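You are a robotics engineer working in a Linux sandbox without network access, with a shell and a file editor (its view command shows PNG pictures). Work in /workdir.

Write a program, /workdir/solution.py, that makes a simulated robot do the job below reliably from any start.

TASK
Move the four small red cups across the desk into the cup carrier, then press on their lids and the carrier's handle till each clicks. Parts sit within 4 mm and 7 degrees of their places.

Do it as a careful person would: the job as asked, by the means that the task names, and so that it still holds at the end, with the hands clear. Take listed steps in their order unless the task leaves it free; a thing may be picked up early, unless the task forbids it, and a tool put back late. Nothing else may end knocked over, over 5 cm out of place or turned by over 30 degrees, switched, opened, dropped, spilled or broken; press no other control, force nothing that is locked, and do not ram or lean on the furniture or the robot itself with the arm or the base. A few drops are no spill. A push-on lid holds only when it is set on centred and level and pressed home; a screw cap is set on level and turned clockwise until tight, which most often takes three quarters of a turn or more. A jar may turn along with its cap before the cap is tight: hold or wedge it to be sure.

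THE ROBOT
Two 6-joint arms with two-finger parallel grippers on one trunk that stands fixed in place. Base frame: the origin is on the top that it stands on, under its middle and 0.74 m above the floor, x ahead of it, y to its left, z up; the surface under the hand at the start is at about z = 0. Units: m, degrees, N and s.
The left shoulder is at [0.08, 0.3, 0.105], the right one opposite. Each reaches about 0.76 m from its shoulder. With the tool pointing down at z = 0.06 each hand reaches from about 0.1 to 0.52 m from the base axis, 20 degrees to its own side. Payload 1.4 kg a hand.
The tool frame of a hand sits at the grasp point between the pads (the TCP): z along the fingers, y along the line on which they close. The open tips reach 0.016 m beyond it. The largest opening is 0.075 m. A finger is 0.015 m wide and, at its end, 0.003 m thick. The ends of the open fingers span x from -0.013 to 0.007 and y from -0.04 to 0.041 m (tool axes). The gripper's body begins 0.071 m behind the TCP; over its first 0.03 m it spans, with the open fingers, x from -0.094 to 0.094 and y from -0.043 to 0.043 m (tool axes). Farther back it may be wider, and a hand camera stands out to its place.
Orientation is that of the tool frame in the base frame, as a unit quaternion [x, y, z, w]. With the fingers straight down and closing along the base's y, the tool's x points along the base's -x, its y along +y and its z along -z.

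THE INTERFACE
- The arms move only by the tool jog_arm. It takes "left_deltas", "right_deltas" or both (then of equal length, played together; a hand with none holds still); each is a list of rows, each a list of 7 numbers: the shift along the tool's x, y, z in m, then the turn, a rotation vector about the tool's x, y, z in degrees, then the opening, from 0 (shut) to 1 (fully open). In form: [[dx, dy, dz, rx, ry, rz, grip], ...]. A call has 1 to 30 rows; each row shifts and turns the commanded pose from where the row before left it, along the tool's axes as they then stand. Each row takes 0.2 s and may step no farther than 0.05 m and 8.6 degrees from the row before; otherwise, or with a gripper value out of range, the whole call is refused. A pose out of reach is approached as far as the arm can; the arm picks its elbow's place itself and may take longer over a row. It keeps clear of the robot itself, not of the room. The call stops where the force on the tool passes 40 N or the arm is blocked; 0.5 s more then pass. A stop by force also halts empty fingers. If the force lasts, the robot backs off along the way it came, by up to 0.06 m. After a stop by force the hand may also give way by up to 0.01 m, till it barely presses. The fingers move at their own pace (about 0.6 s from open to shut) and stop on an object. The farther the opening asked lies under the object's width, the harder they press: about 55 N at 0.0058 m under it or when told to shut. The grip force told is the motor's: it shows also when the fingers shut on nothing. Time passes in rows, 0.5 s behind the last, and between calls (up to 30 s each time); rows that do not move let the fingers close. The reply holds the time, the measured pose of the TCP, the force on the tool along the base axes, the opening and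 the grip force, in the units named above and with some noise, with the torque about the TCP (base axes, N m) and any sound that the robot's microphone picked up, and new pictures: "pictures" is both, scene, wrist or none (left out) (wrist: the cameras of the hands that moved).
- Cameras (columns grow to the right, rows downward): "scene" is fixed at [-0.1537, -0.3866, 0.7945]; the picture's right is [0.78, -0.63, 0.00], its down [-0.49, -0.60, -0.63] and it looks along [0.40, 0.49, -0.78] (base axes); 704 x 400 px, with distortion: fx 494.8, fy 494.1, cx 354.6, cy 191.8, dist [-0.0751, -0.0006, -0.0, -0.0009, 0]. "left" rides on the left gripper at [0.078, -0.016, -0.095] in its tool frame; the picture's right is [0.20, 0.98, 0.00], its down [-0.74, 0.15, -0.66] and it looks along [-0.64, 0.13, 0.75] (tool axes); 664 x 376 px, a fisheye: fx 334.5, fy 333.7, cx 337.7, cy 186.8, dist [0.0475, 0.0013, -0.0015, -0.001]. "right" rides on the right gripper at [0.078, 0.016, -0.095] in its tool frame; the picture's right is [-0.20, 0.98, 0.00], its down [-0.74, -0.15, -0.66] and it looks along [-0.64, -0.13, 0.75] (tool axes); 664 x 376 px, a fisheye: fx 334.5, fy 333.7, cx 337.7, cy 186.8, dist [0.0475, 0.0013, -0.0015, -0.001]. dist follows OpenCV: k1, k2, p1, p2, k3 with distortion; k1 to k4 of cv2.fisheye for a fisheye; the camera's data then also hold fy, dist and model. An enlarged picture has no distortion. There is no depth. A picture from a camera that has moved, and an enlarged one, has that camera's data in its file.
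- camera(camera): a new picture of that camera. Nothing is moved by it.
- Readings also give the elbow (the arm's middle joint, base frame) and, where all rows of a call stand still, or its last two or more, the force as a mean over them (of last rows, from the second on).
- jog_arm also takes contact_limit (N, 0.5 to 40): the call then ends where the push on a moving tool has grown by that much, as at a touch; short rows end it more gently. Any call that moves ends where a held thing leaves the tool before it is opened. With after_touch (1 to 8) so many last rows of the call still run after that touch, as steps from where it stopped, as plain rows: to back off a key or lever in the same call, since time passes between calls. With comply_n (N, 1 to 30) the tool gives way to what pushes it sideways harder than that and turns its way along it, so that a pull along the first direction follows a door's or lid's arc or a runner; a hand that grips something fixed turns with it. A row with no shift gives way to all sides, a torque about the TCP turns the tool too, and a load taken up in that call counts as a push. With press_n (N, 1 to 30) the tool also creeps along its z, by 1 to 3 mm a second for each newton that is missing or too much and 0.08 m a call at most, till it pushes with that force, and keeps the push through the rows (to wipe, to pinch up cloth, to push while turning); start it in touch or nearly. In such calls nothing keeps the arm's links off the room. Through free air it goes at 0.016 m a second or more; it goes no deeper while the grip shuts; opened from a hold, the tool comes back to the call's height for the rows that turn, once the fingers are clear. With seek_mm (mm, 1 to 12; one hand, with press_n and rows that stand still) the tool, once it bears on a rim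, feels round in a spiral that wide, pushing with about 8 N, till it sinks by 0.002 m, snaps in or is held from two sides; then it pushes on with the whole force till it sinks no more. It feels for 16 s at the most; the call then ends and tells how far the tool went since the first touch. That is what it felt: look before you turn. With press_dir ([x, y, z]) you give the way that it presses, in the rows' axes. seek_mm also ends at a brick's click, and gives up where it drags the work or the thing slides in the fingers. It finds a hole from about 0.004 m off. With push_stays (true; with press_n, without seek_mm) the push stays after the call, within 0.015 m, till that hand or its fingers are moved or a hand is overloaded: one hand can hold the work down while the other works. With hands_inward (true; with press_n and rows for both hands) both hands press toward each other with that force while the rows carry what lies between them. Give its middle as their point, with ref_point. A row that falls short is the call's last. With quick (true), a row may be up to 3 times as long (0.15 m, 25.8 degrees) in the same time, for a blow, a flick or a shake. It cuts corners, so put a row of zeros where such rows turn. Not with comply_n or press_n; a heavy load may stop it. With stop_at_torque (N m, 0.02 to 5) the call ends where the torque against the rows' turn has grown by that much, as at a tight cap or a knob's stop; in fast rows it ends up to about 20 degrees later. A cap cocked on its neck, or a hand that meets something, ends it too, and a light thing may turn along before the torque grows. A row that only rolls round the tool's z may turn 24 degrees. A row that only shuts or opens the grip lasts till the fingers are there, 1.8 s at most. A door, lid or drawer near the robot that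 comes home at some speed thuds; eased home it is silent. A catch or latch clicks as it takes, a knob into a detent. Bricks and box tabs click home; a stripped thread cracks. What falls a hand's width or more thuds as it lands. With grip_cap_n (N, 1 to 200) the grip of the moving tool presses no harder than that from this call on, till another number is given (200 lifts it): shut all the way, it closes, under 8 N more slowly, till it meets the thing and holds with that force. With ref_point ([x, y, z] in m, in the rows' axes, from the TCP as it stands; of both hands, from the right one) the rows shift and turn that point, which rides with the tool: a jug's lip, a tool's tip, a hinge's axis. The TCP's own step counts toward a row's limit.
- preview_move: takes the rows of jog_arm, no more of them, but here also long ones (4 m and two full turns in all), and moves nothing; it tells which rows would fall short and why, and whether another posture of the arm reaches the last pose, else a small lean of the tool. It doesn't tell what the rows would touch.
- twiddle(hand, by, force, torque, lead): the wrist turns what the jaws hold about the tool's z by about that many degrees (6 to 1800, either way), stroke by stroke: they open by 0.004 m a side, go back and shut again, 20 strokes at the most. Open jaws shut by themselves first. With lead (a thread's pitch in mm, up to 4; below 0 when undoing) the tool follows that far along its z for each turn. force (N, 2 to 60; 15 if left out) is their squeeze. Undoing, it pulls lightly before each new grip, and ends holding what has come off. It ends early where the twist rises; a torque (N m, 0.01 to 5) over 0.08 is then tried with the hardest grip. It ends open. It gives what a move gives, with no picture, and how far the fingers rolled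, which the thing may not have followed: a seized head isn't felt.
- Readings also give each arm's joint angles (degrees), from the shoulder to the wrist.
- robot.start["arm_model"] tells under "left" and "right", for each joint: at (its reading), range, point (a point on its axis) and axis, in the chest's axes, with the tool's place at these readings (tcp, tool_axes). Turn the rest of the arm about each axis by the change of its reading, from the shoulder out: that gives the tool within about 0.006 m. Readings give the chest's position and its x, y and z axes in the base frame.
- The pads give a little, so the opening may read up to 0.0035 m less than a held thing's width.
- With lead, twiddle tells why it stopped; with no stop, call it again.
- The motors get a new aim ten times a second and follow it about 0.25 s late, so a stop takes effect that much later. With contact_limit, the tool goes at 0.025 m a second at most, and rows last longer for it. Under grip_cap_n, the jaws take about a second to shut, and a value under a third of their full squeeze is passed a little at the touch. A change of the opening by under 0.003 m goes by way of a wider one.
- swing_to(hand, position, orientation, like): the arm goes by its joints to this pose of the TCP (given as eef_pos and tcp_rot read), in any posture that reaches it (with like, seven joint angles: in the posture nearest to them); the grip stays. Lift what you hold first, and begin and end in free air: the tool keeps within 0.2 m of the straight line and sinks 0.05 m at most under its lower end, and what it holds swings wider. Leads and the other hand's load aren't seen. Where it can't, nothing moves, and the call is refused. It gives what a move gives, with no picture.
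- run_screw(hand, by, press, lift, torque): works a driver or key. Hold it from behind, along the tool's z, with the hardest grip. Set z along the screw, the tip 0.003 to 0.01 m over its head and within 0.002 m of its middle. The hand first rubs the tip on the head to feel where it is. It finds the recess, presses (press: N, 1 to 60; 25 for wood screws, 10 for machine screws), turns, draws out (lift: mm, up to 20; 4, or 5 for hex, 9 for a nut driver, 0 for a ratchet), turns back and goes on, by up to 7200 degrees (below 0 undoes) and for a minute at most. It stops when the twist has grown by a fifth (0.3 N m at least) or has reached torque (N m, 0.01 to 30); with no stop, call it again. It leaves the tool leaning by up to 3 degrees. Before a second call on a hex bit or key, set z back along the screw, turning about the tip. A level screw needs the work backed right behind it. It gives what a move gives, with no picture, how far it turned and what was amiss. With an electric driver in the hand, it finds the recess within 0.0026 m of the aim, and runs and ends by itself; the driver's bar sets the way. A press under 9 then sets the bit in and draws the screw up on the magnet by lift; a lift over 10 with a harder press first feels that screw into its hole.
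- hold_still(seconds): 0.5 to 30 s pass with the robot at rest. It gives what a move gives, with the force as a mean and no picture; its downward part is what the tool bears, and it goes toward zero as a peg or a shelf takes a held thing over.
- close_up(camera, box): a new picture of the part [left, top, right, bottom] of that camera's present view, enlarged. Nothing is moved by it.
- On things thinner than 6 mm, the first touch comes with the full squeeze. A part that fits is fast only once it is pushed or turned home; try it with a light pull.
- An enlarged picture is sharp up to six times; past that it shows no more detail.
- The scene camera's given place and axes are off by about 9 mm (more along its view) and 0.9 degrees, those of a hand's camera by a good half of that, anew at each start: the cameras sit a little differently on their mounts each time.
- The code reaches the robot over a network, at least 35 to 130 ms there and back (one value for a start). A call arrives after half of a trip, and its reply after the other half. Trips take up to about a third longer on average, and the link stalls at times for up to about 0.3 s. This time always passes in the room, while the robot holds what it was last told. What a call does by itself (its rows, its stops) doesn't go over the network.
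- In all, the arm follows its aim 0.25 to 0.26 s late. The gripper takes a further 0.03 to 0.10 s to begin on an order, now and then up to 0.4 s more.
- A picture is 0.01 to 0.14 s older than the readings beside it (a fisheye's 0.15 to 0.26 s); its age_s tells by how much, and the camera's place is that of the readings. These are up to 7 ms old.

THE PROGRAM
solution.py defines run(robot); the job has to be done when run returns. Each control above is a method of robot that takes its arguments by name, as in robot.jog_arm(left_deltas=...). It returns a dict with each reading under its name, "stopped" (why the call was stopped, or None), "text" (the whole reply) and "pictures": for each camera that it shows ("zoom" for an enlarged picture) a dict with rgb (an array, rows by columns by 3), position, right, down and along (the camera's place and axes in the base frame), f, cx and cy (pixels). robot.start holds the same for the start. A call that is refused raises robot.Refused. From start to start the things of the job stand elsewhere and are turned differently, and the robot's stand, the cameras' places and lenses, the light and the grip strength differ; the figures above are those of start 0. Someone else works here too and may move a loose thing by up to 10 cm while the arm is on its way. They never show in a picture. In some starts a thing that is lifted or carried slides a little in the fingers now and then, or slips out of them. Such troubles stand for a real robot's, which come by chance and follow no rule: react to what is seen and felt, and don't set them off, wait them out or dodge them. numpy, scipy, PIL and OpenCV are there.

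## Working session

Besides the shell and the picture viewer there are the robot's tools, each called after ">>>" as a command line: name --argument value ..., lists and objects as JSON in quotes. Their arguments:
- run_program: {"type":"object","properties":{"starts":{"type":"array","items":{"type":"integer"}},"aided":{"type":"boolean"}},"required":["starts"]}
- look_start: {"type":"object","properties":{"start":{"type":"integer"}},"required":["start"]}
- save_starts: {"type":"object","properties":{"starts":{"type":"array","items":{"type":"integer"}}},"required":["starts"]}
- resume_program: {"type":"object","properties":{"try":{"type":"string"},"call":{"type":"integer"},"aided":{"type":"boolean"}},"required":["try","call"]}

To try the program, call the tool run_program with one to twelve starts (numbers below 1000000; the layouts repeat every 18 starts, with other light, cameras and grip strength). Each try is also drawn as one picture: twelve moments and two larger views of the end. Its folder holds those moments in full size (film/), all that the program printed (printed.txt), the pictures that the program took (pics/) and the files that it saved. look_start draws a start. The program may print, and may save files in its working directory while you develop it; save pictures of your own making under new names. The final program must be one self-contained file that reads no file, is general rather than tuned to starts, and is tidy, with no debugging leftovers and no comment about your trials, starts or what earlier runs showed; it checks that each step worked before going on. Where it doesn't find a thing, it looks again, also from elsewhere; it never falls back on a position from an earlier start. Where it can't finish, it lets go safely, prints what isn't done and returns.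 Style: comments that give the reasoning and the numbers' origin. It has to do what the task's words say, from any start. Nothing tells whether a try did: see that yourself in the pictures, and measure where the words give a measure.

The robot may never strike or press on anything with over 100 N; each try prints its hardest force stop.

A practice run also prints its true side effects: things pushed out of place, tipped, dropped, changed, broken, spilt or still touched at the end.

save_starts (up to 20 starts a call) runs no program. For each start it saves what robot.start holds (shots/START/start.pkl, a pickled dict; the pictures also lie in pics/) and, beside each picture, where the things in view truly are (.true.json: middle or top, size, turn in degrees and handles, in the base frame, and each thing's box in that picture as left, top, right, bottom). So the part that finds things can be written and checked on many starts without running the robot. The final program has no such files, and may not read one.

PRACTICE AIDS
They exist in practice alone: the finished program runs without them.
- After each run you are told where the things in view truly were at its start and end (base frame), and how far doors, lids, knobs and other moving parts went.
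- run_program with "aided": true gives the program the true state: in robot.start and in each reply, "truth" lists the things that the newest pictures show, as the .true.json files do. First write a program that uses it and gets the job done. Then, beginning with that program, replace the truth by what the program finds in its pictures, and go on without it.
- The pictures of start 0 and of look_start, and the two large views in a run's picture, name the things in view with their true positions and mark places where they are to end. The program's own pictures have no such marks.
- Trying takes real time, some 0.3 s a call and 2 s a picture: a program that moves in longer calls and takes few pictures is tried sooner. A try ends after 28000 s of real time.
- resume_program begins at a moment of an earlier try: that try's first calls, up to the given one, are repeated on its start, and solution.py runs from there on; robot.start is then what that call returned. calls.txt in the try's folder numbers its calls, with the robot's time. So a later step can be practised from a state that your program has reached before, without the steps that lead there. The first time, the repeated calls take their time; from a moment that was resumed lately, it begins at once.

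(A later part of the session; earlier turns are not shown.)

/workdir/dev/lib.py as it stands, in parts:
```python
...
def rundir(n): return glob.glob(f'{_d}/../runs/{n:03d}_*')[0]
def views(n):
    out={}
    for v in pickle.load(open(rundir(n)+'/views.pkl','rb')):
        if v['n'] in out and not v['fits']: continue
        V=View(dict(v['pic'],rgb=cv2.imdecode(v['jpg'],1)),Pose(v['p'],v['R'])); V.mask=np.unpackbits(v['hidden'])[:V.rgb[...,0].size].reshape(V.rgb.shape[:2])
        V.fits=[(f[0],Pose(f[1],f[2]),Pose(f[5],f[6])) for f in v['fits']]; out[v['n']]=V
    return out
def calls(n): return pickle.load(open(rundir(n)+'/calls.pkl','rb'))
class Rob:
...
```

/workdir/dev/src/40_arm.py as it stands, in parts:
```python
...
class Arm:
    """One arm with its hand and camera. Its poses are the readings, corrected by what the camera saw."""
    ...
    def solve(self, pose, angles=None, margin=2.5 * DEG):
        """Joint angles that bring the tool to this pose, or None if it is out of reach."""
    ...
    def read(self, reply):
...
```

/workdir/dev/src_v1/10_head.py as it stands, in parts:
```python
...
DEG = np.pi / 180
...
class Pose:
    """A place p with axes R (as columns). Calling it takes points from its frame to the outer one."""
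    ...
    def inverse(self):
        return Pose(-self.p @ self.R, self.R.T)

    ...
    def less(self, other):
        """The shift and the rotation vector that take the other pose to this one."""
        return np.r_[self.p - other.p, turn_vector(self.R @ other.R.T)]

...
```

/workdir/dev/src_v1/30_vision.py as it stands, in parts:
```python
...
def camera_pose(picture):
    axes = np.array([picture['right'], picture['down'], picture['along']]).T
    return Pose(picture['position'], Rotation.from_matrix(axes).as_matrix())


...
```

```bash
cd /workdir; grep "TEST\|clicked\|heard\|STOP\|Error\|Failed\|Lost" runs/015_*/log.txt | cut -c1-220; grep -A32 "^#14 " runs/015_*/log.txt | cut -c1-180; tail -12 runs/015_*/log.txt | cut -c1-180
```

```text
TEST (0, 5) [-0.5,4.4,2.5] -> [0.7,5.8,-0.6] F [4.6,-1.3,9.5]
TEST (5, 0) [4.3,-0.7,3.0] -> [4.7,-1.0,-0.3] F [5.4,-3.6,5.7]
TEST (-5, 0) [-4.5,-0.2,2.9] -> [-5.4,-1.5,-0.2] F [2.2,-0.8,6.8]
TEST (0, -3.5) [-0.0,-4.8,1.8] -> [-0.0,-4.8,-0.0] F [6.1,-3.6,4.7]
TEST (3.5, 0) [2.0,0.5,2.1] -> [-0.9,0.3,-1.2] F [-0.7,-0.7,2.8]
TEST (-3.5, 0) [-4.7,-1.6,2.9] -> [-5.0,-1.6,0.3] F [6.4,-3.5,4.7]
TEST (0, 2.5) [-0.5,2.3,2.1] -> [-0.1,-0.2,-0.8] F [-0.5,0.6,3.5]
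TEST (2.5, 0) [3.8,-2.9,2.3] -> [3.3,-3.1,0.5] F [5.9,-3.6,4.3]
TEST (-2.5, 0) [-3.5,-0.1,2.5] -> [-3.2,0.4,0.3] F [5.0,-4.3,4.8]
TEST (0, -1.5) [-0.6,-2.2,2.6] -> [2.9,-0.6,0.5] F [6.5,-3.2,4.2]
TEST (1.5, 0) [1.0,-1.1,2.8] -> [-0.2,-0.1,-0.8] F [6.9,-4.4,4.0]
TEST (-1.5, 0) [-3.2,0.1,2.4] -> [-3.8,-0.2,0.6] F [3.1,-3.4,11.0]
clicked False
File "solution.py", line 1130, in run File "solution.py", line 1149, in _exp File "solution.py", line 1067, in release File "solution.py", line 1032, in track <run_path>.Failed: the carrier is not where it was
#14 32.4 l move<go n14 [428.0,71.0,187.7] F [-9.8,5.1,-6.8] gap 75.0 0N  err [-0.4,-4.7,3.1] rot [-4.5,-8.3,-0.6] 
   v15 find<note handle [465.7,46.7,10.8] d [0.6,-0.9,0.8] tilt [-0.4,0.4] yaw 91.9 sup 0.95/0.62 seen 1.00 sd [0.4,0.3,0.5]
#16 38.4 l move<go n19 [464.5,53.1,171.3] F [6.7,-3.5,4.6] gap 75.0 0N  err [-1.6,2.2,1.9] rot [-3.4,-6.3,0.1] 
   v17 follow<take handle [467.3,43.0,12.5] d [1.6,-3.7,1.7] tilt [-0.3,0.1] yaw 91.6 sup 0.95/0.77 seen 0.62 sd [0.7,3.1,1.3]
#18 40.1 l move<settle n5 [469.9,47.0,153.5] F [-4.5,2.7,-1.4] gap 75.0 0N  err [2.5,-0.1,3.3] rot [-0.5,-0.9,0.4] 
#19 41.3 l nudge<settle n3 [467.1,48.1,143.6] F [1.3,0.4,2.7] gap 75.0 0N  e 1.3 1.6 went [0.0,0.6,1.0,0.2,-0.1,-0.1]
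#20 42.5 l nudge<settle n3 [467.1,47.9,144.6] F [4.2,-0.3,-0.1] gap 75.0 0N  e 0.5 1.8 went [0.0,-0.3,0.4,-0.4,0.1,0.2]
#21 43.6 l nudge<settle n3 [467.3,47.5,145.7] F [9.1,-4.2,2.9] gap 75.0 0N  e 0.4 1.5 went [0.0,0.1,-0.4,0.2,-0.0,-0.1]
   v22 follow<take handle [464.6,42.2,13.6] d [-2.7,-0.8,1.1] tilt [-0.2,0.3] yaw 91.4 sup 0.94/0.75 seen 0.82 sd [0.3,1.7,0.6]
#23 46.2 l move<settle n9 [462.8,46.0,93.0] F [1.1,1.9,2.9] gap 75.0 0N  err [-2.1,-0.1,1.5] rot [-0.2,0.2,-0.1] 
#24 47.3 l nudge<settle n3 [462.8,45.3,89.5] F [-3.5,2.2,1.7] gap 75.0 0N  e 2.1 2.2 went [0.1,0.4,0.0,-0.1,0.1,0.0]
#25 48.5 l nudge<settle n3 [464.1,45.8,87.7] F [-11.2,4.6,-2.8] gap 75.0 0N  e 2.2 2.5 went [0.0,0.3,-0.1,-0.1,0.4,-0.0]
#26 49.7 l nudge<settle n3 [466.4,45.5,89.4] F [4.6,-1.4,-0.3] gap 75.0 0N  e 0.8 2.2 went [-0.0,-0.1,-0.1,-0.4,0.2,0.1]
#27 50.8 l nudge<settle n3 [465.7,46.0,91.1] F [-0.2,1.4,-4.0] gap 75.0 0N  e 1.6 2.0 went [0.0,-0.1,-0.3,0.5,0.1,-0.2]
   v28 follow<take handle [464.4,43.0,14.2] d [-0.2,0.7,0.6] tilt [-0.2,0.2] yaw 91.5 sup 0.72/0.46 seen 1.00 sd [0.2,0.3,0.2]
#29 52.1 l nudge<settle n3 [465.6,45.9,92.8] F [7.8,-2.0,-0.3] gap 75.0 0N  e 2.6 2.8 went [0.1,-0.6,0.5,-0.1,0.1,-0.1]
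#30 53.3 l nudge<settle n3 [462.8,46.9,92.6] F [2.4,0.0,-2.6] gap 75.0 0N  e 1.4 1.6 went [0.2,-0.1,0.1,0.6,0.3,0.1]
#31 54.5 l nudge<settle n3 [465.6,46.5,95.5] F [-3.5,1.8,-3.8] gap 75.0 0N  e 1.7 2.0 went [-0.2,0.1,-0.7,-0.0,-0.2,0.0]
#32 55.7 l nudge<settle n3 [466.3,46.1,94.7] F [9.7,-4.3,3.0] gap 75.0 0N  e 1.1 2.2 went [0.0,0.0,0.2,-0.3,0.1,-0.0]
#33 56.8 l nudge<settle n3 [463.6,48.2,86.9] F [6.6,-3.0,0.0] gap 75.0 0N  e 1.9 2.5 went [-0.1,-0.1,1.9,-0.9,-0.1,-0.0]
   v34 follow<take handle [465.6,43.7,13.3] d [1.2,0.7,-0.8] tilt [0.1,0.3] yaw 91.5 sup 0.74/0.49 seen 1.00 sd [0.2,0.4,0.3]
#35 58.5 l fingers<take n3 [464.0,48.0,87.1] F [3.8,-2.3,0.4] gap 6.1 53N grip_cap_n=200 
#36 59.5 l take n2 [464.0,48.0,87.2] F [3.9,-2.3,0.4] gap 6.1 53N 
#37 61.1 l move<take n5 [464.2,47.7,120.1] F [-12.0,5.8,-5.4] gap 6.1 53N  err [0.2,-0.3,4.9] rot [-0.3,-0.8,-0.1] 
   v38 inspect<take held1.000 [466.0,42.5,46.4] d [-1.1,-0.2,-0.3] tilt [-0.5,-0.5] yaw 92.0 sup 1.00/0.75 seen 0.38 sd [0.6,0.3,1.8]
#39 64.3 l move<go n12 [328.9,49.3,194.0] F [7.1,-3.7,3.2] gap 6.1 53N  err [-0.5,-2.2,-1.4] rot [0.1,-0.3,-0.6] 
   v40 inspect<align held1.000 [330.1,44.4,120.0] d [-0.2,0.0,0.1] tilt [-0.0,0.0] yaw 91.0 sup 1.00/0.72 seen 0.38 sd [0.6,0.3,1.8]
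   v40 track<align carrier [323.7,44.2,10.9] d [-5.9,-2.8,0.9] tilt [0.0,0.3] yaw 91.4 sup 0.94/0.64 seen 0.38 sd [0.3,0.5,0.7]
#41 66.7 l move<settle n8 [323.9,50.1,151.5] F [4.7,-1.6,2.2] gap 6.1 53N  err [-0.3,1.5,0.3] rot [0.3,-0.0,0.1] 
#42 67.8 l nudge<settle n3 [324.1,49.7,151.6] F [5.6,-2.7,2.7] gap 6.1 53N  e 2.0 2.0 went [0.0,-0.0,0.0,-0.1,0.0,0.0]
#43 69.0 l nudge<settle n3 [323.3,48.4,151.7] F [4.8,-0.7,1.3] gap 6.1 53N  e 1.4 1.5 went [0.3,0.0,-0.1,-0.0,0.0,-0.1]
   v44 inspect<align held1.000 [324.2,43.7,78.0] d [-0.1,0.1,0.0] tilt [0.4,0.4] yaw 91.1 sup 1.00/0.80 seen 0.38 sd [0.6,0.3,1.8]
   v44 track<align carrier [324.2,43.3,11.3] d [0.5,-0.8,0.3] tilt [-0.0,0.5] yaw 91.3 sup 0.99/0.72 seen 0.56 sd [0.1,0.3,0.3]
#231 259.9 l move<press n2 [323.6,45.0,119.9] F [2.9,-2.0,6.8] gap 6.1 53N  err [-0.3,-0.1,4.5] rot [-0.6,-0.4,-0.1] 
clicked False
   v232 inspect held1.000 [327.6,37.0,48.3] d [-0.4,0.0,-0.0] tilt [-3.8,-2.4] yaw 92.0 sup 1.00/0.74 seen 0.39 sd [0.6,0.3,1.8]
   v232 track carrier [325.4,42.6,10.7] d [1.4,-0.6,0.0] tilt [0.2,0.5] yaw 91.4 sup 0.96/0.73 seen 0.55 sd [0.1,0.2,0.2]
#233 261.9 l fingers<release n3 [323.6,44.9,120.4] F [-0.1,-0.7,0.0] gap 19.0 0N 
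#234 264.3 l move<release n9 [323.7,46.1,199.2] F [-5.7,5.0,-5.1] gap 19.0 0N  err [0.1,1.2,-4.3] rot [0.4,-0.3,-0.1] 
#235 266.2 l fingers<release n3 [323.7,46.7,199.4] F [0.0,-0.5,-0.1] gap 75.0 0N 
   v236 track<release carrier [324.7,43.1,11.3] d [-0.7,0.5,0.6] tilt [0.3,0.6] yaw 91.8 sup 0.31/0.23 seen 0.50 sd [0.4,0.6,0.7]
File "solution.py", line 1130, in run File "solution.py", line 1149, in _exp File "solution.py", line 1067, in release File "solution.py", line 1032, in track <run_path>.Failed: th
left bend [-0.8,1.4,-0.2] offset [0.0,0.0,3.4] mount [80.2,-20.7,-92.3] clicks 0 fric [0.6,1.1,0.7,0.7,1.6,1.3]
right bend [0.0,0.0,0.0] offset [0.0,0.0,0.0] mount [77.4,16.1,-95.0] clicks 0 fric [1.0,1.0,1.0,1.0,1.0,1.0]
cpu 24 calls 236
```

```bash
cd /workdir; tail -62 runs/015_*/log.txt | head -52 | cut -c1-185; cat runs/015_*/printed.txt | tail -5; ls runs/015_*/film
```

```text
   v190 track carrier [324.2,43.4,10.8] d [-0.1,-0.0,-0.0] tilt [0.3,0.6] yaw 91.2 sup 0.93/0.69 seen 0.57 sd [0.1,0.2,0.2]
#191 215.9 l move n5 [324.3,47.0,119.1] F [6.9,-4.4,4.0] gap 6.1 53N  err [-1.0,-0.3,6.2] rot [-0.2,-0.3,0.3] 
   v192 inspect held1.000 [324.9,43.1,47.3] d [0.1,-0.6,0.6] tilt [-0.0,0.4] yaw 91.5 sup 0.88/0.69 seen 0.38 sd [0.6,0.3,1.8]
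   v192 track carrier [324.4,43.4,11.1] d [0.2,0.0,0.3] tilt [0.2,0.5] yaw 91.4 sup 0.97/0.69 seen 0.59 sd [0.1,0.2,0.2]
TEST (1.5, 0) [1.0,-1.1,2.8] -> [-0.2,-0.1,-0.8] F [6.9,-4.4,4.0]
#193 217.3 l move n3 [323.8,47.7,120.4] F [1.5,1.1,-4.9] gap 6.1 53N  err [-1.5,0.9,-2.2] rot [0.2,0.0,-0.0] 
#194 218.5 l nudge<settle n3 [323.8,46.2,124.9] F [-5.2,4.9,-4.8] gap 6.1 53N  e 5.8 6.2 went [0.3,0.5,-1.7,1.5,0.2,0.2]
#195 219.6 l nudge<settle n3 [324.3,46.3,124.2] F [-4.2,3.4,-1.3] gap 6.1 53N  e 4.4 5.0 went [-0.0,0.3,-0.3,0.2,-0.0,-0.2]
#196 220.8 l nudge<settle n3 [325.7,43.3,121.6] F [-3.6,3.4,-1.1] gap 6.1 53N  e 4.4 4.9 went [0.2,0.4,0.1,-0.8,0.0,0.2]
#197 221.9 l nudge<settle n3 [325.8,43.6,126.2] F [6.0,-3.5,1.5] gap 6.1 53N  e 3.0 3.3 went [-0.0,-0.8,0.0,-0.1,0.1,0.0]
#198 223.1 l nudge<settle n3 [325.2,44.6,124.0] F [6.4,-3.0,2.3] gap 6.1 53N  e 4.4 5.9 went [-0.1,-0.1,0.6,-0.3,-0.0,-0.2]
   v199 inspect held1.000 [326.0,41.2,51.6] d [-0.1,0.8,-0.6] tilt [0.1,0.1] yaw 91.6 sup 1.00/0.77 seen 0.38 sd [0.6,0.3,1.8]
   v199 track carrier [324.6,43.3,11.3] d [0.2,-0.1,0.2] tilt [0.0,0.5] yaw 91.3 sup 0.95/0.75 seen 0.54 sd [0.1,0.2,0.2]
#200 224.5 l nudge<settle n3 [325.0,44.8,124.0] F [4.9,-3.0,1.2] gap 6.1 53N  e 2.3 2.5 went [0.1,-0.2,0.2,0.0,0.3,0.5]
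#201 225.7 l nudge<settle n3 [325.2,45.1,124.0] F [4.1,-2.9,1.2] gap 6.1 54N  e 0.6 1.5 went [-0.1,-0.0,0.0,-0.0,0.0,0.1]
#202 226.9 l nudge<settle n3 [324.8,45.9,122.5] F [5.2,-4.7,2.8] gap 6.1 54N  e 1.2 1.9 went [-0.1,-0.0,0.4,-0.1,-0.2,-0.6]
#203 228.0 l nudge<settle n3 [325.5,45.1,122.6] F [6.2,-4.8,2.1] gap 6.1 53N  e 3.0 3.2 went [0.0,0.0,-0.0,-0.3,-0.0,0.1]
#204 229.2 l nudge<settle n3 [325.0,44.9,123.5] F [5.0,-5.5,2.0] gap 6.1 53N  e 1.2 1.8 went [-0.1,-0.3,0.2,-0.1,-0.4,-0.0]
   v205 inspect held1.000 [325.9,41.0,50.8] d [0.1,0.1,-0.0] tilt [-0.1,0.3] yaw 91.7 sup 0.98/0.76 seen 0.38 sd [0.6,0.3,1.8]
   v205 track carrier [325.5,44.2,11.3] d [0.9,0.9,0.0] tilt [-0.0,0.5] yaw 91.5 sup 0.97/0.75 seen 0.55 sd [0.1,0.2,0.2]
#206 231.0 l move n5 [325.5,44.9,120.5] F [3.1,-3.4,11.0] gap 6.1 53N  err [-1.1,-1.3,7.1] rot [-0.4,-0.3,0.3] 
   v207 inspect held1.000 [326.2,40.3,48.1] d [0.1,-0.1,0.1] tilt [-1.1,0.2] yaw 91.7 sup 0.96/0.75 seen 0.38 sd [0.6,0.3,1.8]
   v207 track carrier [325.5,44.2,10.6] d [-0.0,-0.1,-0.8] tilt [0.1,0.6] yaw 91.5 sup 0.97/0.71 seen 0.56 sd [0.1,0.2,0.2]
TEST (-1.5, 0) [-3.2,0.1,2.4] -> [-3.8,-0.2,0.6] F [3.1,-3.4,11.0]
#208 232.4 l move n3 [325.2,44.4,121.2] F [-3.1,1.7,-0.7] gap 6.1 53N  err [-1.4,-0.2,-1.4] rot [0.0,-0.2,-0.0] 
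#209 234.3 l move<go n6 [325.2,49.0,132.9] F [4.1,-2.9,2.6] gap 6.1 53N  err [-1.4,2.1,5.2] rot [0.1,-0.8,0.2] 
   v210 inspect<align held1.000 [326.4,46.0,60.6] d [-0.1,0.2,0.0] tilt [0.6,0.1] yaw 91.7 sup 0.94/0.75 seen 0.38 sd [0.6,0.3,1.8]
   v210 track<align carrier [328.2,42.7,11.6] d [2.7,-1.4,1.0] tilt [-0.2,0.1] yaw 91.6 sup 0.94/0.68 seen 0.55 sd [0.2,0.3,0.3]
#211 235.7 l move<settle n3 [326.2,45.9,120.0] F [0.1,-1.2,4.5] gap 6.1 53N  err [-2.2,-0.6,-3.6] rot [0.7,0.6,-0.2] 
#212 236.9 l nudge<settle n3 [327.7,45.5,123.0] F [5.1,-5.1,1.3] gap 6.1 53N  e 6.2 7.5 went [-0.3,-0.4,-0.0,-0.3,-0.4,-0.1]
#213 238.0 l nudge<settle n3 [330.0,46.4,123.9] F [3.5,-5.4,1.9] gap 6.1 53N  e 2.8 2.9 went [-0.4,-0.1,0.0,-0.3,-0.1,-0.2]
#214 239.2 l nudge<settle n3 [328.0,46.3,124.3] F [6.2,-4.6,3.3] gap 6.1 53N  e 3.5 3.6 went [-0.0,-0.4,0.5,-0.2,-0.5,-0.0]
#215 240.4 l nudge<settle n3 [328.4,46.8,124.2] F [3.6,-3.4,1.0] gap 6.1 53N  e 2.6 3.2 went [0.0,-0.1,0.2,-0.2,0.2,0.1]
#216 241.5 l nudge<settle n3 [328.9,47.0,124.5] F [5.5,-4.7,2.2] gap 6.1 53N  e 1.0 2.0 went [-0.1,0.2,-0.3,0.3,-0.1,-0.3]
   v217 inspect<align held1.000 [329.7,41.8,52.2] d [-0.1,-0.2,0.2] tilt [-1.4,0.2] yaw 91.5 sup 1.00/0.70 seen 0.38 sd [0.6,0.3,1.8]
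   v217 track<align carrier [326.1,44.6,11.4] d [-2.1,1.9,-0.1] tilt [0.1,0.5] yaw 91.6 sup 0.97/0.71 seen 0.54 sd [0.1,0.3,0.2]
#218 243.0 l nudge<settle n3 [329.5,48.6,123.6] F [4.7,-2.7,1.7] gap 6.1 53N  e 8.6 9.3 went [0.4,-0.3,0.3,0.1,1.4,0.1]
#219 244.2 l nudge<settle n3 [327.2,49.6,123.2] F [4.3,-2.7,0.8] gap 6.1 53N  e 7.5 7.9 went [0.1,0.0,0.0,0.5,-0.0,0.2]
#220 245.3 l nudge<settle n3 [326.2,49.4,121.6] F [-5.5,5.1,-3.6] gap 6.1 53N  e 4.3 4.4 went [0.1,0.2,0.1,-0.0,0.1,0.2]
#221 246.6 l nudge<settle n3 [326.8,48.0,123.4] F [-4.6,5.1,-3.4] gap 6.1 53N  e 4.4 4.8 went [0.1,0.5,-1.1,0.8,0.0,-0.1]
#222 247.7 l nudge<settle n3 [326.4,47.4,123.2] F [-6.4,6.2,-3.8] gap 6.1 53N  e 1.9 2.0 went [0.1,0.0,0.0,-0.1,0.0,0.0]
   v223 inspect<align held1.000 [326.6,44.4,50.8] d [-0.0,0.1,0.0] tilt [0.1,0.6] yaw 91.6 sup 1.00/0.76 seen 0.38 sd [0.6,0.3,1.8]
   v223 track<align carrier [324.0,43.1,10.7] d [-2.1,-1.5,-0.7] tilt [0.2,0.6] yaw 91.3 sup 0.95/0.74 seen 0.56 sd [0.1,0.2,0.2]
#224 249.2 l nudge<settle n3 [324.9,44.0,124.9] F [-5.2,5.4,-3.7] gap 6.1 53N  e 5.2 5.2 went [0.7,0.1,-0.7,0.5,0.1,0.1]
#225 250.4 l nudge<settle n3 [324.7,44.4,124.8] F [-3.3,4.2,-3.4] gap 6.1 53N  e 3.1 3.9 went [0.0,0.0,-0.0,0.1,0.1,0.2]
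#226 251.6 l nudge<settle n3 [325.9,45.2,122.5] F [-4.3,3.0,-1.6] gap 6.1 53N  e 2.1 3.1 went [-0.3,0.4,-0.1,0.1,-0.1,-0.2]
#227 253.6 l move<press n7 [325.1,45.5,120.2] F [4.1,-1.8,8.1] gap 6.1 53N  err [0.1,-0.1,18.6] rot [-1.2,-1.5,0.2] 
#228 255.2 l move<press n5 [324.9,45.0,119.4] F [-0.2,1.7,16.4] gap 6.1 53N  err [-0.0,-0.6,27.8] rot [-1.6,-1.8,0.2] 
#229 256.9 l move<press n6 [324.1,44.9,118.6] F [-2.2,2.1,20.0] gap 6.1 53N  err [-0.7,-0.8,37.0] rot [-2.6,-2.4,0.2] 
#230 258.9 l move<press n7 [323.9,45.1,115.4] F [-5.0,5.9,23.7] gap 6.1 53N  err [-0.8,-0.6,43.8] rot [-3.0,-2.9,0.6] 
#231 259.9 l move<press n2 [323.6,45.0,119.9] F [2.9,-2.0,6.8] gap 6.1 53N  err [-0.3,-0.1,4.5] rot [-0.6,-0.4,-0.1] 
clicked False
<run_path>.Failed: the carrier is not where it was
00_0s.png
01_25s.png
02_44s.png
03_61s.png
04_78s.png
05_96s.png
06_120s.png
07_142s.png
08_168s.png
09_198s.png
10_232s.png
11_266s.png
```

View /workdir/runs/015_start11/film.png

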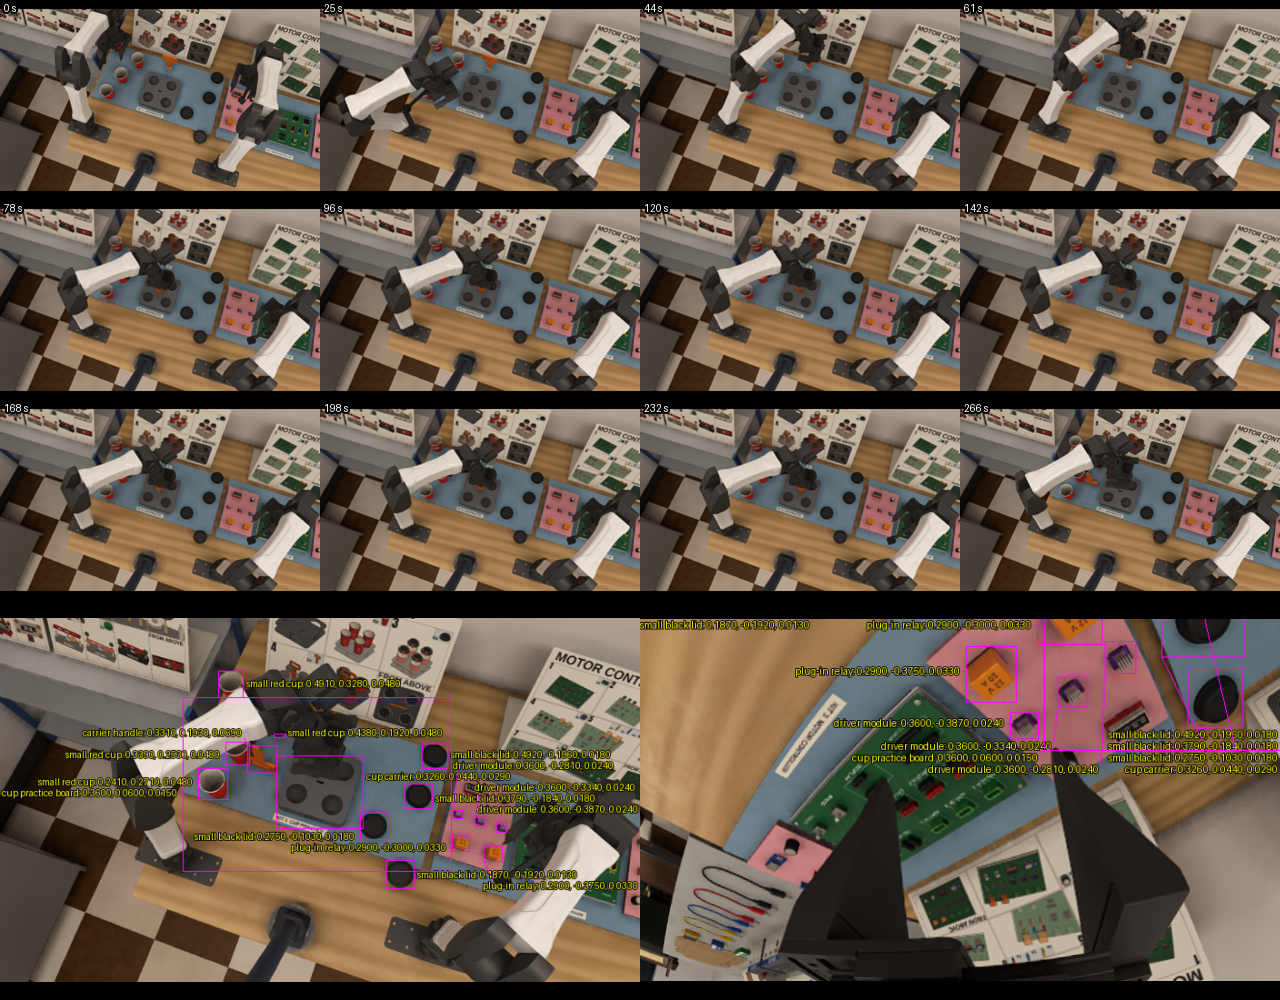

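```bash
cd /workdir/dev; cat > t12.py <<'E'
from lib import *
import sys
np.set_printoptions(precision=2,suppress=True,linewidth=200)
n=int(sys.argv[1]); lo,hi=int(sys.argv[2]),int(sys.argv[3])
r=Rob(n); A=Arm(r,'left'); st,C=calls(n)
D={v['n']:v for v in pickle.load(open(rundir(n)+'/views.pkl','rb')) if v['fits']}
ref=None; q=None; last=np.zeros(6)
for i,(name,k,rep) in enumerate(C,1):
    if name=='jog_arm' and 'left_deltas' in k:
        A.read(rep)
    if i<lo or i>hi: continue
    if name=='jog_arm':
        qq=A.solve(A.reading,A.angles,-5*DEG)
        print(' ',i,'q',qq/DEG-(q0/DEG if ref else qq/DEG),'Fz',A.force[2])
    elif i in D:
        f=[f for f in D[i]['fits'] if f[0]=='Carrier']
        if not f: continue
        c=Pose(f[0][1],f[0][2])
        if ref is None: ref=c; q0=A.solve(A.reading,A.angles,-5*DEG)
        E=ref@c.inverse(); t=A.reading; d=(E@t).less(t)
        print(i,' '*50,'dq',np.linalg.solve(A.jacobian,d)/DEG)
E
python3 t12.py 15 44 135
```

```text
44                                                    dq [ 0. -0.  0. -0.  0.  0.]
  45 q [-0.27 -0.46  5.5  -5.47 -0.18  0.08] Fz 3.1
46                                                    dq [ 0.31 -0.04  0.08  0.09  0.17  0.07]
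  47 q [ 0.17 -1.75  8.38 -7.47 -0.29  0.7 ] Fz 2.4
  48 q [-0.14 -1.62  8.28 -7.53 -0.58  0.61] Fz 0.9
49                                                    dq [ 0.29 -0.19  0.2  -0.17  0.1   0.07]
  50 q [-0.13 -1.66  8.37 -7.47 -0.57  0.59] Fz 3.9
51                                                    dq [ 0.22 -0.12  0.15 -0.12 -0.03 -0.09]
  52 q [ 0.17 -1.64  9.17 -8.04 -0.48  0.83] Fz 9.5
53                                                    dq [-0.11 -0.26  0.18 -0.08 -0.18 -0.15]
  54 q [ 0.26 -1.77  8.76 -6.82 -0.41  0.87] Fz -4.1
  55 q [-0.47 -1.03  7.14 -6.05 -0.49 -0.49] Fz -3.2
  56 q [-0.91 -0.54  6.95 -6.01 -0.67 -0.64] Fz -3.4
  57 q [-0.93 -0.41  6.75 -5.93 -0.67 -0.66] Fz -3.9
58                                                    dq [ 0.24 -0.35  0.35 -0.23 -0.04 -0.03]
  59 q [-1.05 -0.39  6.72 -5.88 -0.68 -0.71] Fz -1.5
  60 q [-1.23 -0.31  6.6  -5.8  -0.73 -0.8 ] Fz -2.2
61                                                    dq [ 0.28 -0.33  0.35 -0.25 -0.03  0.05]
  62 q [-0.96 -1.52  8.92 -8.   -0.5  -0.36] Fz 5.7
63                                                    dq [-0.02 -0.21  0.24 -0.11 -0.17 -0.13]
  64 q [-1.01 -1.62  8.84 -7.46 -0.56 -0.22] Fz -4.0
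  65 q [ 0.4   0.6   4.9  -6.14  0.2   0.56] Fz -3.7
  66 q [ 0.47  0.88  4.89 -6.02  0.31  0.97] Fz -3.2
  67 q [ 0.5   1.01  4.83 -6.01  0.34  1.14] Fz -3.1
  68 q [ 0.81  1.18  4.68 -5.87  0.41  1.25] Fz -1.8
  69 q [ 0.58  1.11  4.83 -6.04  0.39  1.37] Fz -1.6
70                                                    dq [ 0.2  -0.2   0.2  -0.22  0.01  0.05]
  71 q [ 0.47  1.05  5.43 -6.31  0.39  1.29] Fz 0.5
  72 q [ 0.47  0.67  5.55 -6.49  0.33  1.13] Fz 0.8
  73 q [-0.18  0.5   5.68 -6.59 -0.55  0.64] Fz 2.2
  74 q [ 0.2   0.58  5.7  -6.77 -0.52  0.61] Fz 3.0
  75 q [-0.15  0.08  6.19 -6.81 -0.58  0.61] Fz 2.9
76                                                    dq [ 0.34 -0.17  0.25 -0.21  0.13  0.14]
  77 q [ 0.14  0.14  7.08 -8.05 -0.43  0.61] Fz 6.8
78                                                    dq [-0.03 -0.24  0.15 -0.04 -0.09  0.04]
  79 q [ 0.11  0.1   6.55 -7.11 -0.41  0.58] Fz -4.2
  80 q [-0.28  0.52  5.74 -6.45 -0.15  0.11] Fz -3.3
  81 q [-0.29  0.82  5.39 -6.28 -0.15  0.08] Fz -3.1
  82 q [-0.57  0.97  5.09 -5.71 -0.08 -0.13] Fz -3.9
  83 q [-0.67  0.99  5.06 -5.66 -0.31 -0.86] Fz -2.4
  84 q [-0.71  1.03  4.96 -5.59 -0.32 -0.91] Fz -2.5
  85 q [-0.79  1.    5.08 -5.75 -1.15 -0.85] Fz -1.7
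86                                                    dq [ 0.33 -0.28  0.27 -0.21  0.13  0.13]
  87 q [-0.77  1.2   5.07 -5.47 -0.65 -0.99] Fz -3.8
  88 q [-0.78  1.49  4.19 -5.25 -0.47 -1.04] Fz -3.4
  89 q [-0.96  1.02  5.23 -6.08 -0.58 -0.66] Fz 2.3
  90 q [-0.84  0.72  5.54 -6.26 -0.12  0.1 ] Fz 2.4
  91 q [-0.91  0.73  5.56 -6.28 -0.34  0.21] Fz -1.9
92                                                    dq [ 0.14 -0.18  0.27 -0.16 -0.19 -0.26]
  93 q [-0.6   0.1   6.84 -7.44 -0.23  0.1 ] Fz 4.7
94                                                    dq [-0.11 -0.27  0.31 -0.13 -0.21 -0.08]
  95 q [-0.6  -0.01  6.86 -6.9  -0.08  0.17] Fz -3.9
  96 q [-0.45  0.03  6.32 -5.93  0.07 -0.04] Fz -4.1
  97 q [-0.25  0.06  5.81 -5.7   0.21 -0.06] Fz -3.6
  98 q [-0.25  0.04  5.9  -5.78  0.1  -0.04] Fz -0.9
  99 q [-0.23  0.08  5.87 -5.67  0.33 -0.07] Fz -1.8
  100 q [-0.23  0.18  5.93 -5.75  0.36  0.07] Fz -1.8
101                                                    dq [-0.07 -0.35  0.38 -0.26 -0.16 -0.04]
  102 q [-0.18  0.38  5.86 -5.05  0.43 -0.04] Fz -2.8
  103 q [-0.02  0.66  5.74 -5.12  0.56 -0.08] Fz -3.0
  104 q [-0.34  0.52  5.78 -6.2   0.38 -0.33] Fz -1.1
  105 q [-0.33 -0.21  6.45 -6.15  0.27 -0.31] Fz 2.9
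  106 q [-0.46 -0.19  6.43 -6.07 -0.35 -0.45] Fz 2.2
107                                                    dq [ 0.25 -0.24  0.35 -0.26  0.03 -0.02]
  108 q [-0.44 -0.03  7.91 -7.71 -0.48 -0.49] Fz 2.8
109                                                    dq [ 0.28 -0.34 -0.01  0.1  -0.03 -0.01]
  110 q [-0.46 -0.13  8.02 -7.82 -0.6  -0.46] Fz -4.4
  111 q [ 0.14  0.62  5.66 -5.44  0.27  0.46] Fz -4.1
  112 q [ 0.15  1.1   5.77 -6.18  0.27  0.57] Fz -2.6
  113 q [ 0.19  1.24  5.28 -6.31  0.45  1.25] Fz -3.8
  114 q [ 0.07  0.99  5.67 -7.32  0.26  1.15] Fz 1.7
  115 q [ 0.13  0.04  6.84 -7.57  0.27  1.21] Fz 2.6
  116 q [ 0.14 -0.01  6.93 -7.67  0.3   1.48] Fz 1.4
117                                                    dq [-0.02 -0.34  0.42 -0.24 -0.   -0.06]
  118 q [ 0.43  0.07  6.88 -7.26  0.34  1.35] Fz -2.9
  119 q [ 0.58  0.73  5.49 -6.57  0.39  1.42] Fz -3.9
120                                                    dq [-0.09 -0.15  0.11 -0.15 -0.09 -0.07]
  121 q [ 0.5   0.02  7.03 -8.04  0.16  1.15] Fz 4.7
122                                                    dq [ 0.03 -0.14  0.16 -0.14  0.13  0.14]
  123 q [ 0.52  0.    6.31 -7.19  0.17  1.15] Fz -3.5
  124 q [ 0.34  0.07  6.1  -5.97  0.24  0.44] Fz -3.6
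  125 q [ 0.4   0.03  6.14 -5.95  0.14  0.42] Fz -4.2
  126 q [ 0.25  0.01  6.14 -5.82 -0.05 -0.05] Fz -4.9
  127 q [ 0.27  0.09  5.84 -5.84 -0.22 -0.13] Fz -3.5
  128 q [ 0.24  0.45  5.6  -5.7  -0.3  -0.11] Fz -3.4
129                                                    dq [ 0.26 -0.29  0.27 -0.19  0.06  0.08]
  130 q [ 0.18  0.64  5.52 -5.2  -0.39 -0.19] Fz -3.4
  131 q [-0.17  0.62  5.49 -5.22 -0.32 -0.2 ] Fz -3.2
  132 q [-0.22  0.58  5.41 -5.9  -0.28 -0.19] Fz 1.1
  133 q [-0.38 -0.    6.09 -6.15 -0.83 -0.42] Fz 3.8
  134 q [-0.36 -0.51  7.16 -6.76 -0.8  -0.23] Fz 3.5
135                                                    dq [ 0.22 -0.23  0.28 -0.15 -0.01 -0.05]
```

```bash
cd /workdir/dev; cat > t13.py <<'E'
from lib import *
import sys
from scipy.optimize import minimize
np.set_printoptions(precision=2,suppress=True,linewidth=200)
for n in map(int,sys.argv[1:]):
  for side in ('left','right'):
    r=Rob(n); A=Arm(r,side); st,C=calls(n)
    D={v['n']:v for v in pickle.load(open(rundir(n)+'/views.pkl','rb')) if v['fits']}
    ev=[]
    for i,(name,k,rep) in enumerate(C,1):
        if name=='jog_arm' and side+'_deltas' in k:
            b=A.reading; A.read(rep); ev.append(('m',np.linalg.solve(A.jacobian,A.reading.less(b))/DEG,len(k[side+'_deltas'])))
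        elif i in D and k.get('camera')==side:
            f=[f for f in D[i]['fits'] if f[0]=='Carrier']
            if f:
                cam=Pose(D[i]['p'],D[i]['R']); raw=camera_pose(D[i]['pic'])
                ev.append(('v',raw@cam.inverse()@Pose(f[0][1],f[0][2]),A.reading,A.jacobian))
    def res(b):
        play=np.zeros(6); prev=None; out=[]; sure=0
        for e in ev:
            if e[0]=='m':
                play=np.clip(play-e[1],-b,b)
                if e[2]>9: prev=None
            else:
                if prev is not None:
                    d=(prev[0]@e[1].inverse()@e[2]).less(e[2])-e[3]@(play-prev[1])*DEG
                    out.append(np.r_[d[:3]*1e3,d[3:]/DEG*2])
                prev=(e[1],play)
        return np.array(out)
    if len(res(np.zeros(6)))<4: continue
    f=lambda x:np.log1p((res(np.abs(x))/0.5)**2).sum()
    o=minimize(f,np.array([.15,.02,.02,.02,.15,.12]),method='Powell',options=dict(xtol=0.01,ftol=1e-3))
    print(n,side,len(res(o.x)),'b',np.abs(o.x),'rms',res(np.zeros(6)).std(0),'->',res(np.abs(o.x)).std(0),'fixed',res(np.array([.17,0,0,0,.15,.12])).std(0))
E
python3 t13.py 10 11 12 13 14 15
```

```text
Traceback (most recent call last):
  File "/workdir/dev/t13.py", line 7, in <module>
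    r=Rob(n); A=Arm(r,side); st,C=calls(n)
  File "/workdir/dev/lib.py", line 33, in __init__
    def __init__(s,n): s.start=dict(calls(n)[0],pictures=start(0)['pictures'])
                                    ~~~~~^^^
  File "/workdir/dev/lib.py", line 31, in calls
    def calls(n): return pickle.load(open(rundir(n)+'/calls.pkl','rb'))
                                     ~~~~^^^^^^^^^^^^^^^^^^^^^^^^^^^^^
FileNotFoundError: [Errno 2] No such file or directory: '/workdir/dev/../runs/010_start13/calls.pkl'
```

```bash
cd /workdir/dev; python3 t13.py 11 12 13 14 15
```

```text
11 left 5 b [0.15 0.   0.   0.05 0.12 0.04] rms [1.42 1.07 0.66 0.25 0.37 0.33] -> [1.17 0.67 0.66 0.27 0.2  0.21] fixed [1.18 0.68 0.65 0.21 0.22 0.41]
13 left 24 b [0.1  0.04 0.03 0.   0.01 0.04] rms [0.64 0.95 0.53 0.37 0.3  0.31] -> [0.42 1.02 0.42 0.35 0.32 0.25] fixed [0.51 1.   0.52 0.42 0.29 0.26]
14 left 6 b [0.13 0.07 0.07 0.09 0.1  0.15] rms [0.65 1.63 0.36 0.39 0.26 0.4 ] -> [0.6  1.26 0.21 0.27 0.06 0.25] fixed [0.55 1.56 0.35 0.31 0.15 0.26]
15 left 43 b [0.17 0.04 0.01 0.02 0.07 0.02] rms [0.97 0.87 0.64 0.25 0.25 0.32] -> [0.69 0.48 0.52 0.22 0.22 0.22] fixed [0.72 0.55 0.64 0.29 0.26 0.22]
```

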